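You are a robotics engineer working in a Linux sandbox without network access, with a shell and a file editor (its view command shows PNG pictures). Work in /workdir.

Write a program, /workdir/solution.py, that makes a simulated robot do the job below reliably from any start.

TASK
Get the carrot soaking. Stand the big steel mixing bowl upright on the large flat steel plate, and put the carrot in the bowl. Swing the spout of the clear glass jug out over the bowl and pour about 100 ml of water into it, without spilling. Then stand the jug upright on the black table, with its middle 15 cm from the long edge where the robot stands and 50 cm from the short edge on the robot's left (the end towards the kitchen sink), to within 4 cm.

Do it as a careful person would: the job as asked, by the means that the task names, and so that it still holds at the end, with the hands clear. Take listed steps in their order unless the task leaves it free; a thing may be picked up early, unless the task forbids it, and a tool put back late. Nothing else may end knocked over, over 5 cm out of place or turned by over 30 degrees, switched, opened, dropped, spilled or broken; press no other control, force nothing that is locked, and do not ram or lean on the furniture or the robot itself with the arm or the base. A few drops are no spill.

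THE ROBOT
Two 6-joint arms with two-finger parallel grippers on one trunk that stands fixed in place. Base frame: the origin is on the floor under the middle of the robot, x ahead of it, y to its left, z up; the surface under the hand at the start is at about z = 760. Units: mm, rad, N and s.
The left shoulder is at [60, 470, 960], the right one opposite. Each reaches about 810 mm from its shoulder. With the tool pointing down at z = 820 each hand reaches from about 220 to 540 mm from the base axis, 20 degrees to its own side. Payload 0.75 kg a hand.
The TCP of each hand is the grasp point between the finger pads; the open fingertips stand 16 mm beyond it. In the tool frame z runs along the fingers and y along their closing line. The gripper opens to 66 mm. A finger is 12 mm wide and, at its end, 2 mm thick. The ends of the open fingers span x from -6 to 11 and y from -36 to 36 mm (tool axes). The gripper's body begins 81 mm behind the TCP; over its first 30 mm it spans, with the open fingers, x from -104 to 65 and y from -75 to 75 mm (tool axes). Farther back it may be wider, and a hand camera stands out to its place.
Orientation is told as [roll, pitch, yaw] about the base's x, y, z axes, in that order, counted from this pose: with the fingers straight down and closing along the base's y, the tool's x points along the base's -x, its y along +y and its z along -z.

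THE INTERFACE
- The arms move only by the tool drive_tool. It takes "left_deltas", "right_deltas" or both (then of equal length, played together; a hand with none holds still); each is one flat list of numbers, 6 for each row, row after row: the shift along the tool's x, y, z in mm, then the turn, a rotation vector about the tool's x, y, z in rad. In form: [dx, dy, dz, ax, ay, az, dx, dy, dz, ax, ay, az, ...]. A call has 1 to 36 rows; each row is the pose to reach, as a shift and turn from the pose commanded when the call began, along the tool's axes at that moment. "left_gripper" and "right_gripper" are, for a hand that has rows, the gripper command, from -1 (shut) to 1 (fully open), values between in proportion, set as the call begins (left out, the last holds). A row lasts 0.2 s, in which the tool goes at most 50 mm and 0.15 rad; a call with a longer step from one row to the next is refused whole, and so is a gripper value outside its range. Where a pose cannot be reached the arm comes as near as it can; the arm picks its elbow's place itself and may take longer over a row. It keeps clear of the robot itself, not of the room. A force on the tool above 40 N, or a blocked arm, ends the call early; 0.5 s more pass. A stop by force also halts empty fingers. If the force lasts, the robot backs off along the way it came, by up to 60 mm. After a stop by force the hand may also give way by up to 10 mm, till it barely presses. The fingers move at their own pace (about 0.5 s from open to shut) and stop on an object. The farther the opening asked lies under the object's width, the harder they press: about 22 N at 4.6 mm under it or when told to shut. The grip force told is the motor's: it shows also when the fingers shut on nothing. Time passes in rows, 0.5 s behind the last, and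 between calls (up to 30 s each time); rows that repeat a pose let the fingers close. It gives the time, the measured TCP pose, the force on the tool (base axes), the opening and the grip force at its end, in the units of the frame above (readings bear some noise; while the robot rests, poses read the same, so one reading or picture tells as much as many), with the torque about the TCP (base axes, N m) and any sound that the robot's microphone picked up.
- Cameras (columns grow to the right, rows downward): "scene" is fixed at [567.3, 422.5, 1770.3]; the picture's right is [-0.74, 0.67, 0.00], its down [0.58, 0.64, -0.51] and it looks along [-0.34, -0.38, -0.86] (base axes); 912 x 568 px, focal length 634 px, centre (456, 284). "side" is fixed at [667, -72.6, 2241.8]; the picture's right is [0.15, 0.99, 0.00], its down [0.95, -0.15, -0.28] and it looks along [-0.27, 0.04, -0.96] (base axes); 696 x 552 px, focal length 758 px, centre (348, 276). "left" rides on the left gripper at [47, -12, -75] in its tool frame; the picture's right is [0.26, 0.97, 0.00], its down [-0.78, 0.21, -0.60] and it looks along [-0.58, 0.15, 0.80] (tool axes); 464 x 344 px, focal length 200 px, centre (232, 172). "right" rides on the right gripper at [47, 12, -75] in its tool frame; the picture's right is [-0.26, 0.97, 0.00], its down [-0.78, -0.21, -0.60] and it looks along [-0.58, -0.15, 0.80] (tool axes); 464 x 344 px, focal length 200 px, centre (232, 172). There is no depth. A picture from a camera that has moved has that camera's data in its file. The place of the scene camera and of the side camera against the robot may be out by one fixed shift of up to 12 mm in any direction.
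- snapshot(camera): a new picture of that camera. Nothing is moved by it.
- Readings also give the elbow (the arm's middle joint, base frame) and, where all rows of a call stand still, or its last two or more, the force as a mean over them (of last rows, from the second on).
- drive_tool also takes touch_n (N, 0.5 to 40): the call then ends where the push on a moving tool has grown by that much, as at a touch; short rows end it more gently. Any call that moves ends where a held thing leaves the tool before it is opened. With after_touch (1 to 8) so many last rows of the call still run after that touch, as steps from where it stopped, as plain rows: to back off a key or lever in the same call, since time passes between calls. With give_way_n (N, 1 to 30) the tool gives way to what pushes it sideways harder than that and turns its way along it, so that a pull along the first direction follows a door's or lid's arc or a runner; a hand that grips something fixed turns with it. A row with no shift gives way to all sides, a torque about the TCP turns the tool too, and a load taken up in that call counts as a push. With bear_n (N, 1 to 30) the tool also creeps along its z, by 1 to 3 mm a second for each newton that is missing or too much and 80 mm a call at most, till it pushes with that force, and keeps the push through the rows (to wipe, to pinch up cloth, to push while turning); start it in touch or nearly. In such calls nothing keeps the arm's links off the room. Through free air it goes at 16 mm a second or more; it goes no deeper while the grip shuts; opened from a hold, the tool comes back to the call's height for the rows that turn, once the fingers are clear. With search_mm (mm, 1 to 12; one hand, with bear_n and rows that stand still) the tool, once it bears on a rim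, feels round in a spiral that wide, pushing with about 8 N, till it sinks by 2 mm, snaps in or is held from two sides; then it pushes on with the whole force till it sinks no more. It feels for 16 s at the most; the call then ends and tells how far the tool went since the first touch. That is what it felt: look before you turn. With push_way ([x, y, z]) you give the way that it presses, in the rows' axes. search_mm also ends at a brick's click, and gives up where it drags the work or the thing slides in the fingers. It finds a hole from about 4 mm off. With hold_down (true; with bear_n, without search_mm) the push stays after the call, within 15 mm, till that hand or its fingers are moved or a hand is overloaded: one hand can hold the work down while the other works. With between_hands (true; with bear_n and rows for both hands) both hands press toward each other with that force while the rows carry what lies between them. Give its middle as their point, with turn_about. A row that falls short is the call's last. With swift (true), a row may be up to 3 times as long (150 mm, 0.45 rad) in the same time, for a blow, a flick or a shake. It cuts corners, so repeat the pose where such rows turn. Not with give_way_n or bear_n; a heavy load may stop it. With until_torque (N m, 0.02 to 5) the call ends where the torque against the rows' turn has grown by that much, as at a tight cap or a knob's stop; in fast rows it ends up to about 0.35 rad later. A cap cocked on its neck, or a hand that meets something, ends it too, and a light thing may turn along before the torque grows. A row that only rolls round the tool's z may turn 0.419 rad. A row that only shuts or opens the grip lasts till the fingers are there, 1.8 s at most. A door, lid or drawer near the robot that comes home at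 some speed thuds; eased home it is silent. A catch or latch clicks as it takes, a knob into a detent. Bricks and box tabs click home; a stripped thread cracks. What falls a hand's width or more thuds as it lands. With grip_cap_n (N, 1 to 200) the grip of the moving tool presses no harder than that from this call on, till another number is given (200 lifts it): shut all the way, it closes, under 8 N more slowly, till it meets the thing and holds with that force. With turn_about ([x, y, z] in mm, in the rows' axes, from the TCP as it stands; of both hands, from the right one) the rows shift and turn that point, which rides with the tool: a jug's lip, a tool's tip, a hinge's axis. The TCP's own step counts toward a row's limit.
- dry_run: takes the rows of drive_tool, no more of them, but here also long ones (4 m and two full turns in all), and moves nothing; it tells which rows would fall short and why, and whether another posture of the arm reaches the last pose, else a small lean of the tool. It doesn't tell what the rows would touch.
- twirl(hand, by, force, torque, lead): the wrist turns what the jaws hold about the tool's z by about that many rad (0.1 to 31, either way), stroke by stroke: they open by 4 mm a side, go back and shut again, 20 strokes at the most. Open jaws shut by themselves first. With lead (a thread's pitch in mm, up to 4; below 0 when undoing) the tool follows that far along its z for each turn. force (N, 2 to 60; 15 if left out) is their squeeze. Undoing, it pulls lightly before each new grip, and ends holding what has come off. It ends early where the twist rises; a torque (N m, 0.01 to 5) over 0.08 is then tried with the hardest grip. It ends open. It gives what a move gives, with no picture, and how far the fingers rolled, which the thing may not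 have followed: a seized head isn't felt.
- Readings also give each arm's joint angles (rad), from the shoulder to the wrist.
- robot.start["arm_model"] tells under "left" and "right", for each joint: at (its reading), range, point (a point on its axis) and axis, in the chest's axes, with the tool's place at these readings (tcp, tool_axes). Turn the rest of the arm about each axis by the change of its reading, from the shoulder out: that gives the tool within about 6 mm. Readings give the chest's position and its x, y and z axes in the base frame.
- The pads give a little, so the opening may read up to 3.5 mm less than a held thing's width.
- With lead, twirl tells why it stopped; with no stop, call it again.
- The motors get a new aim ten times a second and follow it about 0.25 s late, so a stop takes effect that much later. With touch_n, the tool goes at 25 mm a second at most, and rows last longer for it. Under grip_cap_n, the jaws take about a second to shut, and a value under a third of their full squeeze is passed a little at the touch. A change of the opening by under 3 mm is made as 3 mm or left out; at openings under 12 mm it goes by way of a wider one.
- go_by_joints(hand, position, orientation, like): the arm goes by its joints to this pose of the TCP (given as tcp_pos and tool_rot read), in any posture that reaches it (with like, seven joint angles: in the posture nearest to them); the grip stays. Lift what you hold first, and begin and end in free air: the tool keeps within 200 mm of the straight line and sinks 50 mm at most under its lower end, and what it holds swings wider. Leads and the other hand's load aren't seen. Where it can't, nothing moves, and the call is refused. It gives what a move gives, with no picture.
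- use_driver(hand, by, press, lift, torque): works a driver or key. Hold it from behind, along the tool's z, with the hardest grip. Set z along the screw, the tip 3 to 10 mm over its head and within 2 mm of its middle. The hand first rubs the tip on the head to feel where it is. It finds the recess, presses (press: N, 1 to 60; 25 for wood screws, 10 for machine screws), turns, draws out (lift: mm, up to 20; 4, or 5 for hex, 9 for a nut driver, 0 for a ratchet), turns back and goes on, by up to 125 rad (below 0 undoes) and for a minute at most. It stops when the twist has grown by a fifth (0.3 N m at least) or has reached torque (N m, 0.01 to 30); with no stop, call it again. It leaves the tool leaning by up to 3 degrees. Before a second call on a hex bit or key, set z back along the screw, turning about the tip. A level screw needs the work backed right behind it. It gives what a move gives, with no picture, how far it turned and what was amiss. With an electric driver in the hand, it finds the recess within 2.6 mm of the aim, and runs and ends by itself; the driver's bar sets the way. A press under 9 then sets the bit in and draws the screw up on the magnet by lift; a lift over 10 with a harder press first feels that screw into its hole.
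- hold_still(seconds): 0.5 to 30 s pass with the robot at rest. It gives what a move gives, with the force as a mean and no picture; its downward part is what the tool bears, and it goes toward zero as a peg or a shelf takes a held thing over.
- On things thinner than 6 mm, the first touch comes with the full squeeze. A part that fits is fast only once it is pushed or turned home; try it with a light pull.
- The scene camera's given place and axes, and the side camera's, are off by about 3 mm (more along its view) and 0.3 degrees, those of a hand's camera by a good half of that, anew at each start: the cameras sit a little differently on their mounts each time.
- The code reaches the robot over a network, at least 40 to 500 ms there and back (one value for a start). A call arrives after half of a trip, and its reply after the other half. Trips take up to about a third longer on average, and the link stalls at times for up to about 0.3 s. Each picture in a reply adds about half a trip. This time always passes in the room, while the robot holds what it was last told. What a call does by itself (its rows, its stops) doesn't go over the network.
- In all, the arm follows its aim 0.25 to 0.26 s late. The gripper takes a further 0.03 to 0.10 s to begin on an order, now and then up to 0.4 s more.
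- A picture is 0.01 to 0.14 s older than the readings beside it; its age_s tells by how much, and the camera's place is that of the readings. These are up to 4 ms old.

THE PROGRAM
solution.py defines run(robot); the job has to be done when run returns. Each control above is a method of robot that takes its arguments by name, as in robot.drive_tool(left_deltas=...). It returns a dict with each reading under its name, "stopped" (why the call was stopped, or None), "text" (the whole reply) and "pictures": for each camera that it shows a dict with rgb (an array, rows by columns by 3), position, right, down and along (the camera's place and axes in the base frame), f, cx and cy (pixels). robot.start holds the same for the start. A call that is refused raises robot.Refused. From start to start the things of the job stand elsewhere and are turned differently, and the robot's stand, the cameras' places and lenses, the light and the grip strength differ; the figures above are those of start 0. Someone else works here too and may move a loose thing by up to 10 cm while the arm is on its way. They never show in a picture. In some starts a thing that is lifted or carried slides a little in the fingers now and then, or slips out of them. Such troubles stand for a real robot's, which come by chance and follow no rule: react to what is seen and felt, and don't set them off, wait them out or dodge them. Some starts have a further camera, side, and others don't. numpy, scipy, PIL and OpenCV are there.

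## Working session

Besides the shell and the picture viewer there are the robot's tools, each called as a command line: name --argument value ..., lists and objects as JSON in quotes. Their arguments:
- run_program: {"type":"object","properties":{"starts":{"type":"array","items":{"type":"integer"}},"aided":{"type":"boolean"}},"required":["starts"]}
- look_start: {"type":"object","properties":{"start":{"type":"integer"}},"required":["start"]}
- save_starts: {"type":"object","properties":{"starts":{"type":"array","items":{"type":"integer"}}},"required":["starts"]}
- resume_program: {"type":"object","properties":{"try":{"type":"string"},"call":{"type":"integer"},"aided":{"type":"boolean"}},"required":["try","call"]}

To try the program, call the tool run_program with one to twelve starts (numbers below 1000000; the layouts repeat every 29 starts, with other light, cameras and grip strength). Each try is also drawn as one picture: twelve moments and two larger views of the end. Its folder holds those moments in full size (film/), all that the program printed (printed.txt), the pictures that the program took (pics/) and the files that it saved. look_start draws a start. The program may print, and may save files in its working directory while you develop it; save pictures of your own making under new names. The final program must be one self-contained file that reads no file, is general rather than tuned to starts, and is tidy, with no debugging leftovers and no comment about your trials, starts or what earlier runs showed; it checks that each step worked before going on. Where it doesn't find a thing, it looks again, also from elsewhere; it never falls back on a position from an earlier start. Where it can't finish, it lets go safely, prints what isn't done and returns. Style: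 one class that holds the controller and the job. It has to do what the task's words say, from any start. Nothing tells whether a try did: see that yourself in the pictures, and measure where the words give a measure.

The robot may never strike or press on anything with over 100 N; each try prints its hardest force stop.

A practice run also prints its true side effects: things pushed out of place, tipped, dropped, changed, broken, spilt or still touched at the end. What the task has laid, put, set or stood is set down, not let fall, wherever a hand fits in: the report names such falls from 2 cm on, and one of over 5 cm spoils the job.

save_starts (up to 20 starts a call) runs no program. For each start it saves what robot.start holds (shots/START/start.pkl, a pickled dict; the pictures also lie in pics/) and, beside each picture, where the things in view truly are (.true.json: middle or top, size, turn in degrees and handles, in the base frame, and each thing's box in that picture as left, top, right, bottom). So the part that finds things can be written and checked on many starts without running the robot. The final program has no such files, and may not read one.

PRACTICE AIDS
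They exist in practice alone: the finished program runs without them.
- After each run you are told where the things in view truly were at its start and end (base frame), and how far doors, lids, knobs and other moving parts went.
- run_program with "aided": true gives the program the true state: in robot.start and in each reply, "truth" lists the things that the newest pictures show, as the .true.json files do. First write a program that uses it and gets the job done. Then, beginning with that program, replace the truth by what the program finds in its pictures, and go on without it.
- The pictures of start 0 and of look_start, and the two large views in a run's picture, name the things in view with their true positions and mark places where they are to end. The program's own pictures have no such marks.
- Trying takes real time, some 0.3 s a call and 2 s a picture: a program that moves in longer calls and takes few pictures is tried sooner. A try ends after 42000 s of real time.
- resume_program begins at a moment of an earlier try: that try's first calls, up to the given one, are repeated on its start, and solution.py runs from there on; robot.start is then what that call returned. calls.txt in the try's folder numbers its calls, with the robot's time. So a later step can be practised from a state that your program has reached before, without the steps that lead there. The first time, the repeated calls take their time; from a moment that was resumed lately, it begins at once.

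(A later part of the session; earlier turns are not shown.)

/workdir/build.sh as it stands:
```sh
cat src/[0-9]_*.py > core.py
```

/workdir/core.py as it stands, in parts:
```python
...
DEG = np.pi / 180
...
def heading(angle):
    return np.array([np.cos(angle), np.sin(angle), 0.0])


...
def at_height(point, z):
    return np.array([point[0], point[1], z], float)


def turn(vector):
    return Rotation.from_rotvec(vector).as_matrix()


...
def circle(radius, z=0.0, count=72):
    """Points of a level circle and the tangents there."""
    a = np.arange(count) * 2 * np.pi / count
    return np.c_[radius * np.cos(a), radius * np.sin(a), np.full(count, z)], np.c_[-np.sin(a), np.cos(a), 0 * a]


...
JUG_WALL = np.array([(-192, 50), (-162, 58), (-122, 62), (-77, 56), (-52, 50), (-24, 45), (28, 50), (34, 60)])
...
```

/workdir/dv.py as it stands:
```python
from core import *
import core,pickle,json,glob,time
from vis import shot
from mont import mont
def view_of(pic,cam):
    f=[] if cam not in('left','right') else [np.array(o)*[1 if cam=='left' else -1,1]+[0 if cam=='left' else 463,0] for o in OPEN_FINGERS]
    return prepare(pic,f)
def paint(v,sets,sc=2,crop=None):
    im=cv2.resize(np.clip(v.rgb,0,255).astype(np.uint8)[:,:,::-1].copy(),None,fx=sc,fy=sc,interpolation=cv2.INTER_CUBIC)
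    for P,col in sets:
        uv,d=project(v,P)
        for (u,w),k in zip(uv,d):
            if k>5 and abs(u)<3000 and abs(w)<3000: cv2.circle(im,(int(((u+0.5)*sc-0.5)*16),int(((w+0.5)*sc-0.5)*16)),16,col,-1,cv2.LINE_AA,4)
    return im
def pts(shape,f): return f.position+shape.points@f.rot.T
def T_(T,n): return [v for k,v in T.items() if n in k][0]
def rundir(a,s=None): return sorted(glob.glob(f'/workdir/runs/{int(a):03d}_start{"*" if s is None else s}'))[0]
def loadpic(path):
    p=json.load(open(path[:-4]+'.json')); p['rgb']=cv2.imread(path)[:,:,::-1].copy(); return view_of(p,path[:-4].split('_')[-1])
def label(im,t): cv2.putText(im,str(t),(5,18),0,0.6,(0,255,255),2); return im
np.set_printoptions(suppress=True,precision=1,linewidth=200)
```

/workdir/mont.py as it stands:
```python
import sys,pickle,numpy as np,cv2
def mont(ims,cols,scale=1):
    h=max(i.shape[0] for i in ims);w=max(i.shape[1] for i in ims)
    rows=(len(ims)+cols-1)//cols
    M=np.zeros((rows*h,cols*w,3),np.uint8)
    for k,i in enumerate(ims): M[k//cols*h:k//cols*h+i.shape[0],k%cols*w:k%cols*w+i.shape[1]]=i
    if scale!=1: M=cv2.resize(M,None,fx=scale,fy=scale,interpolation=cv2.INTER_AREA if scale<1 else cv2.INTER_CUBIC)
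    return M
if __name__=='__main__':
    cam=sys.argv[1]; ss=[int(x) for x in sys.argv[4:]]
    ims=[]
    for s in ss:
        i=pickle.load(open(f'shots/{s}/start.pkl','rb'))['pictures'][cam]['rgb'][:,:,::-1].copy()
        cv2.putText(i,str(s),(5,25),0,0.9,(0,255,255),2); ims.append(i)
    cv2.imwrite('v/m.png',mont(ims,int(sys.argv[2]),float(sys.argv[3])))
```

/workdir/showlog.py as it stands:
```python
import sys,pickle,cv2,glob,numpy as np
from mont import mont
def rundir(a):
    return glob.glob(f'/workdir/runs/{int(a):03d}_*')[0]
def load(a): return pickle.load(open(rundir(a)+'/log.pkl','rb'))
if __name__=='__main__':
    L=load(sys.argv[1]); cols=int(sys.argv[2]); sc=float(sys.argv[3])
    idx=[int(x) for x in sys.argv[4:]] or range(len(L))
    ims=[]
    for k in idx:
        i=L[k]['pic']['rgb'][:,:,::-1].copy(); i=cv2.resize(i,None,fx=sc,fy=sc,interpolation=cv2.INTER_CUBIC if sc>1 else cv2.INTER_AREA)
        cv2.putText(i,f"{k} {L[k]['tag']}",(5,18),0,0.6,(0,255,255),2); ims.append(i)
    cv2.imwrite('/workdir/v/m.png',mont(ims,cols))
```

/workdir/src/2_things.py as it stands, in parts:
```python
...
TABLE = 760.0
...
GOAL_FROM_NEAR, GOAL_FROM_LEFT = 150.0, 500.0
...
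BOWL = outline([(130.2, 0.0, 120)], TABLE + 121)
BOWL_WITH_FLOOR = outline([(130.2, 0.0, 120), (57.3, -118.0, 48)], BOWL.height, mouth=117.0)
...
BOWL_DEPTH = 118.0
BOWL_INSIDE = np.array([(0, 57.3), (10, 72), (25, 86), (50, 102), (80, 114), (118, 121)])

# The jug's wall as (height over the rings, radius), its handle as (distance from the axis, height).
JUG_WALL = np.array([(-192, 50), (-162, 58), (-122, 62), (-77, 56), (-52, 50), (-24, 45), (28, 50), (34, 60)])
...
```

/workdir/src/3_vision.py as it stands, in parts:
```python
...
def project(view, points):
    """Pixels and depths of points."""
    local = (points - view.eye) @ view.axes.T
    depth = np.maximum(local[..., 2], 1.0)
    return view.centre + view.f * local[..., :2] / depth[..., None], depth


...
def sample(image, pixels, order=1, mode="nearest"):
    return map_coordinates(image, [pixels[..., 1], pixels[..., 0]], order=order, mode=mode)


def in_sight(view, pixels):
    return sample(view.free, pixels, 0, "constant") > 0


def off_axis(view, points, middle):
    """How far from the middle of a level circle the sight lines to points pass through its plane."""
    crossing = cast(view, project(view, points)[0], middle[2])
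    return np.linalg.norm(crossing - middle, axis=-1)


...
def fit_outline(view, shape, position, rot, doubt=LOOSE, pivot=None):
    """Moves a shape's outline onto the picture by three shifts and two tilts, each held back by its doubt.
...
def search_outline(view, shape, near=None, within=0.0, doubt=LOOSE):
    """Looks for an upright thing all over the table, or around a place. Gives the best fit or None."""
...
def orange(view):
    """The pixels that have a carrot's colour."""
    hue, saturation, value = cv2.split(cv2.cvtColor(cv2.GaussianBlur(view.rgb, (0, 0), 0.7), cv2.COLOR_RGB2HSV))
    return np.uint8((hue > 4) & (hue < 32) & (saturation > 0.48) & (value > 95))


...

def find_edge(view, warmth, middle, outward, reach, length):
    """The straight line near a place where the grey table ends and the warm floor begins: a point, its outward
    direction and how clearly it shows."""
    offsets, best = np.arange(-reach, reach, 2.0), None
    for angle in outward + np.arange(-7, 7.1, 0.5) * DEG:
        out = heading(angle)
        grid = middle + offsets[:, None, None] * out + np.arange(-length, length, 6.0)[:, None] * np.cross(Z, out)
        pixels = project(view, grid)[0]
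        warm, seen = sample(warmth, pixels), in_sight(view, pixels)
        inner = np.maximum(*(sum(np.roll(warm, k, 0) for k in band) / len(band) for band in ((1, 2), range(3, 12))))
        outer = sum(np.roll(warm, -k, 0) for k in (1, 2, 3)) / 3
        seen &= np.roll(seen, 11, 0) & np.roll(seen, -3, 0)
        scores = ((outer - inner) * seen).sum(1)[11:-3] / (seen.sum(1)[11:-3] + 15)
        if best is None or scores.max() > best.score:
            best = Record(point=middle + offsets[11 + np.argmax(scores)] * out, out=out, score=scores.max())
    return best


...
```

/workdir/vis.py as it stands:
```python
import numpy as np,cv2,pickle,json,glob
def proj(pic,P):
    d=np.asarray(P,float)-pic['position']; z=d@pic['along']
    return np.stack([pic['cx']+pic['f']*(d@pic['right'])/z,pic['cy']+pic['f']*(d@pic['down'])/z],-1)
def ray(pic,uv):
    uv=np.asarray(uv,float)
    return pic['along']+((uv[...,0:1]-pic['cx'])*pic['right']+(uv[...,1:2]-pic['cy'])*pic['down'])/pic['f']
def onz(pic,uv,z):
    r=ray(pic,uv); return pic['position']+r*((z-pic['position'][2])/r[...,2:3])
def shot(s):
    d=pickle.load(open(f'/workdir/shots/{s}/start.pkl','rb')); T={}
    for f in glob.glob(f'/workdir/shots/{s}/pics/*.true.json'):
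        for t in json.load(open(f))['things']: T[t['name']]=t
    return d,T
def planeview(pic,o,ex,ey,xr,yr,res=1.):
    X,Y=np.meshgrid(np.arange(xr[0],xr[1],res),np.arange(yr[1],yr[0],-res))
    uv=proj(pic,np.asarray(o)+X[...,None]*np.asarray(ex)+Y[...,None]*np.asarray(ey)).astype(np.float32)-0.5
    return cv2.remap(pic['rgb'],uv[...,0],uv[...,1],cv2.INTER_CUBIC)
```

```bash
cd /workdir && python - <<'E'
p='src/3_vision.py'; s=open(p).read()
a=s.index('def find_edge(')
s=s[:a]+'''def warm_pixels(view):
    """How much warmer than the grey table each pixel is, from 0 to 1."""
    red, _, blue = cv2.split(view.rgb)
    tint = np.log((red + 12) / (blue + 12))
    pixels = project(view, np.mgrid[290:490:5, -700:760:5, TABLE:TABLE + 1].reshape(3, -1).T)[0]
    on_table = sample(tint, pixels[in_sight(view, pixels)])
    return np.clip((tint - (np.percentile(on_table, 25) if len(on_table) else 0) - 0.06) / 0.15, 0, 1)


def find_edge(view, middle, outward, reach, length):
    """The straight line near a place where the grey table ends and the warm floor begins, or None."""
    warmth, offsets, best = warm_pixels(view), np.arange(-reach, reach, 2.0), None
    for angle in outward + np.arange(-9, 9.1, 0.5) * DEG:
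        out = heading(angle)
        grid = middle + offsets[:, None, None] * out + np.arange(-length, length, 6.0)[:, None] * np.cross(Z, out)
        pixels = project(view, grid)[0]
        warm, seen = sample(warmth, pixels), in_sight(view, pixels)
        inner = np.maximum(*(sum(np.roll(warm, k, 0) for k in band) / len(band) for band in ((1, 2), range(3, 12))))
        outer = sum(np.roll(warm, -k, 0) for k in (1, 2, 3)) / 3
        seen &= np.roll(seen, 11, 0) & np.roll(seen, -3, 0)
        scores = ((outer - inner) * seen).sum(1)[11:-3] / (seen.sum(1)[11:-3] + 15)
        if scores.max() > (best.score if best else 0.22):
            best = Record(point=middle + offsets[11 + np.argmax(scores)] * out, out=out, score=scores.max())
    return best


def near_edge(view):
    return find_edge(view, np.array([245.0, view.eye[1], TABLE]), np.pi, 130, 400)


def find_goal(view):
    """The jug's place, measured off from the table's near and left edges, or None."""
    near = near_edge(view)
    left = near and find_edge(view, at_height([near.point[0] + 170, 890.0], TABLE), np.pi / 2, 200, 170)
    if not left or abs(near.out @ left.out) > np.sin(5 * DEG):
        return None
    offsets = [near.out @ near.point - GOAL_FROM_NEAR, left.out @ left.point - GOAL_FROM_LEFT, TABLE]
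    return np.linalg.solve([near.out, left.out, Z], offsets)


def wall_tint(view, bowl):
    """How blue the bowl's inside looks on a grid of radii and bearings; NaN where something is in the way."""
    heights = np.interp(POOL_RADII, BOWL_INSIDE[:, 1], BOWL_INSIDE[:, 0])
    points = bowl + np.stack([circle(r, h - BOWL_DEPTH, 120)[0] for r, h in zip(POOL_RADII, heights)])
    pixels = project(view, points)[0]
    red, _, blue = (sample(channel, pixels) for channel in cv2.split(cv2.GaussianBlur(view.rgb, (0, 0), 0.7)))
    carrot = cv2.dilate(orange(view), np.ones((7, 7), np.uint8))
    seen = in_sight(view, pixels) & (sample(carrot, pixels, 0) == 0) & (off_axis(view, points, bowl) < 117)
    return np.where(seen & (np.maximum(red, blue) < 245), np.log((blue + 10) / (red + 10)), np.nan)


'''
open(p,'w').write(s)
p='src/2_things.py'; s=open(p).read()
s=s.replace("(80, 114), (118, 121)])\n","(80, 114), (118, 121)])\nPOOL_RADII = np.arange(45.0, 100.0, 0.5)\n")
open(p,'w').write(s)
E
sh build.sh; cat > a10.py <<'E'
from dv import *
import showlog,warnings; warnings.simplefilter('ignore')
L=showlog.load(12)
R={e['tag']:view_of(e['pic'],'right') for e in L if e['cam']=='right'}
v0=R['70b']
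f=search_outline(v0,BOWL); f=fit_outline(v0,BOWL_WITH_FLOOR,f.position,f.rot)
def lev(v):
    fix=turn(np.cross(f.rot[:,2],Z)); return Record(**{**vars(v),'eye':f.position+fix@(v.eye-f.position),'axes':v.axes@fix.T})
t0=wall_tint(lev(v0),f.position); ims=[]
for t in ('78b','82b','84','84b','86','86b','88','88b','90','90b','92b','94b','96b','98b'):
    d=wall_tint(lev(R[t]),f.position)-t0
    pr=np.nanmedian(d,1); print(t,np.round(100*pr[::4]).astype(int))
    g=np.uint8(np.clip(np.nan_to_num(d,nan=-1)*600+80,0,255)); ims.append(label(cv2.cvtColor(cv2.resize(g,None,fx=3,fy=2,interpolation=0),cv2.COLOR_GRAY2BGR),t))
print('r  ',POOL_RADII[::4].astype(int))
cv2.imwrite('v/a10.png',mont(ims,5))
E
python a10.py
```

```text
78b [ 0  0  0  0  0 -1 -1  0  0  0  0  0  0  0  0  0  0  0  0  0  0  0  0  0  0  0  0  0]
82b [0 0 0 0 0 0 0 0 0 0 0 0 0 0 0 0 0 0 0 0 0 0 0 1 0 0 0 0]
84 [ 0  0  0  0  0  0  0  0  0  0 -1  0  0  0  0  0  0  0  0  0  0  0  0  0  0  0  0  0]
84b [0 0 0 0 0 0 0 1 1 1 1 1 2 2 2 2 1 1 0 0 0 1 0 1 1 0 1 0]
86 [0 0 0 0 0 0 0 0 1 1 1 1 2 2 2 2 1 1 1 1 1 1 1 1 1 1 0 0]
86b [3 3 4 4 4 4 4 4 3 1 0 0 0 0 1 1 1 1 1 1 1 1 1 2 1 1 1 1]
88 [4 4 4 4 4 4 5 5 3 1 0 1 1 1 1 2 2 1 1 1 1 1 1 2 1 1 1 1]
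88b [ 5  5  5  6  6  7  7 10 10  8  3  1  0  1  1  1  1  1  1  1  1  1  1  1  1  1  1  1]
90 [ 5  5  5  6  5  6  7 10 10  8  5  2  0  1  1  1  1  1  1  1  1  1  1  1  1  1  1  1]
90b [ 6  6  6  6  6  7  8 10 11 12 12 10  5  1  0  1  1  1  1  1  1  1  1  1  0  1  1  1]
92b [ 6  6  6  6  7  7  9 11 12 12 12 11  7  3  1  1  1  1  1  1  1  1  1  1  1  1  1  1]
94b [ 6  6  6  7  7  7  8 11 12 12 12 12 11 10  7  3  1  1  1  1  1  1  1  1  1  1  1  1]
96b [ 6  6  6  6  7  7  9 11 13 12 12 12 11 11 10  5  2  1  1  1  1  1  1  1  1  1  1  1]
98b [ 6  6  6  6  6  7  9 11 12 12 12 11 11 11 11  6  2  1  1  1  1  1  1  1  1  1  1  1]
r   [45 47 49 51 53 55 57 59 61 63 65 67 69 71 73 75 77 79 81 83 85 87 89 91 93 95 97 99]
```

View /workdir/v/a10.png

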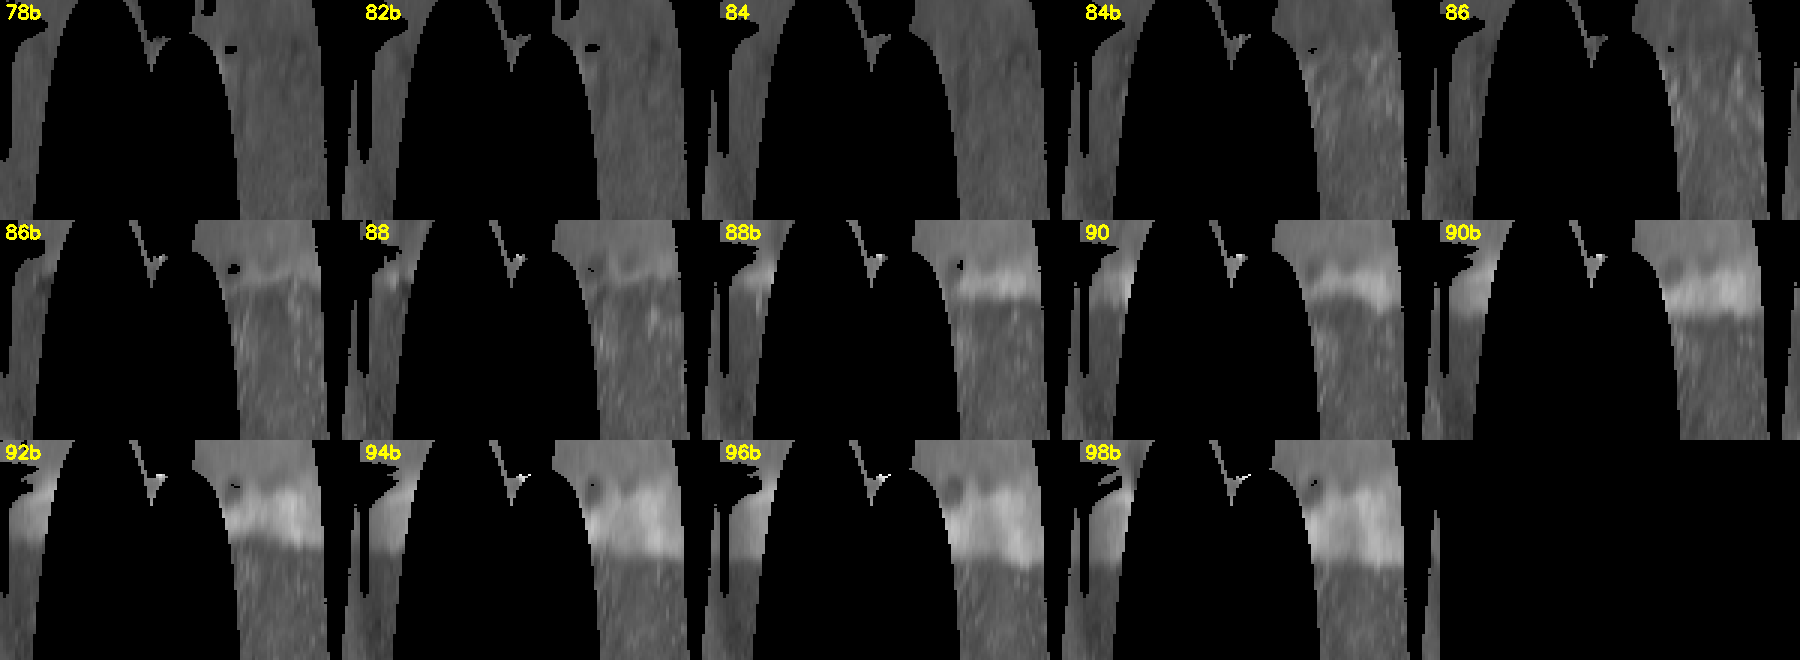

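```bash
cd /workdir && cat > a11.py <<'E'
from dv import *
g=np.mgrid[-70:70:1.5,-70:70:1.5,-190:34:1.5].reshape(3,-1).T
def cap(th,wall=2.5,base=5,head=0):
    r=np.interp(g[:,2],*JUG_WALL.T)-wall; P=g[(np.hypot(g[:,0],g[:,1])<r)&(g[:,2]>-192+base)]
    up=np.array([-np.sin(th),0,np.cos(th)]); zz=np.linspace(-100,34,100); rr=np.interp(zz,*JUG_WALL.T)-wall
    lev=(np.c_[rr,0*rr,zz]@up)[zz>-40].max()
    return (P@up<lev+head).sum()*1.5**3/1000
for t in range(60,104,2): print(t,round(cap(t*DEG)),round(cap(t*DEG,head=3)))
zz=np.arange(-187,-100,1.); print([(int(z+192),int(v)) for z,v in zip(zz,np.cumsum(np.pi*(np.interp(zz,*JUG_WALL.T)-2.5)**2)/1000)][::10])
ims=[]
for s in (4,6,18,2,33,11,17,20):
    d,T=shot(s); v=view_of(d['pictures']['scene'],'scene'); j=T_(T,'glass jug'); A=at_height(np.array(j['centre'])+26.4*heading(j['yaw']*DEG),760)
    u=(project(v,A+70*Z)[0]*4).astype(int)
    im=paint(v,[(A+circle(np.interp(h-192,*JUG_WALL.T)-2,h,24)[0],c) for h,c in ((0,(0,255,0)),(30,(0,0,255)))],4)
    ims.append(label(cv2.copyMakeBorder(im,240,240,240,240,0)[u[1]:u[1]+480,u[0]:u[0]+480].copy(),s))
cv2.imwrite('v/a11.png',mont(ims,4))
E
python a11.py
```

```text
60 1170 1220
62 1103 1156
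64 1029 1085
66 947 1006
68 859 920
70 770 831
72 681 741
74 593 652
76 507 563
78 424 479
80 345 398
82 271 320
84 202 247
86 156 199
88 120 161
90 81 118
92 62 98
94 42 74
96 29 56
98 23 46
100 22 40
102 27 42
[(5, 7), (15, 86), (25, 175), (35, 271), (45, 371), (55, 476), (65, 583), (75, 693), (85, 799)]
```

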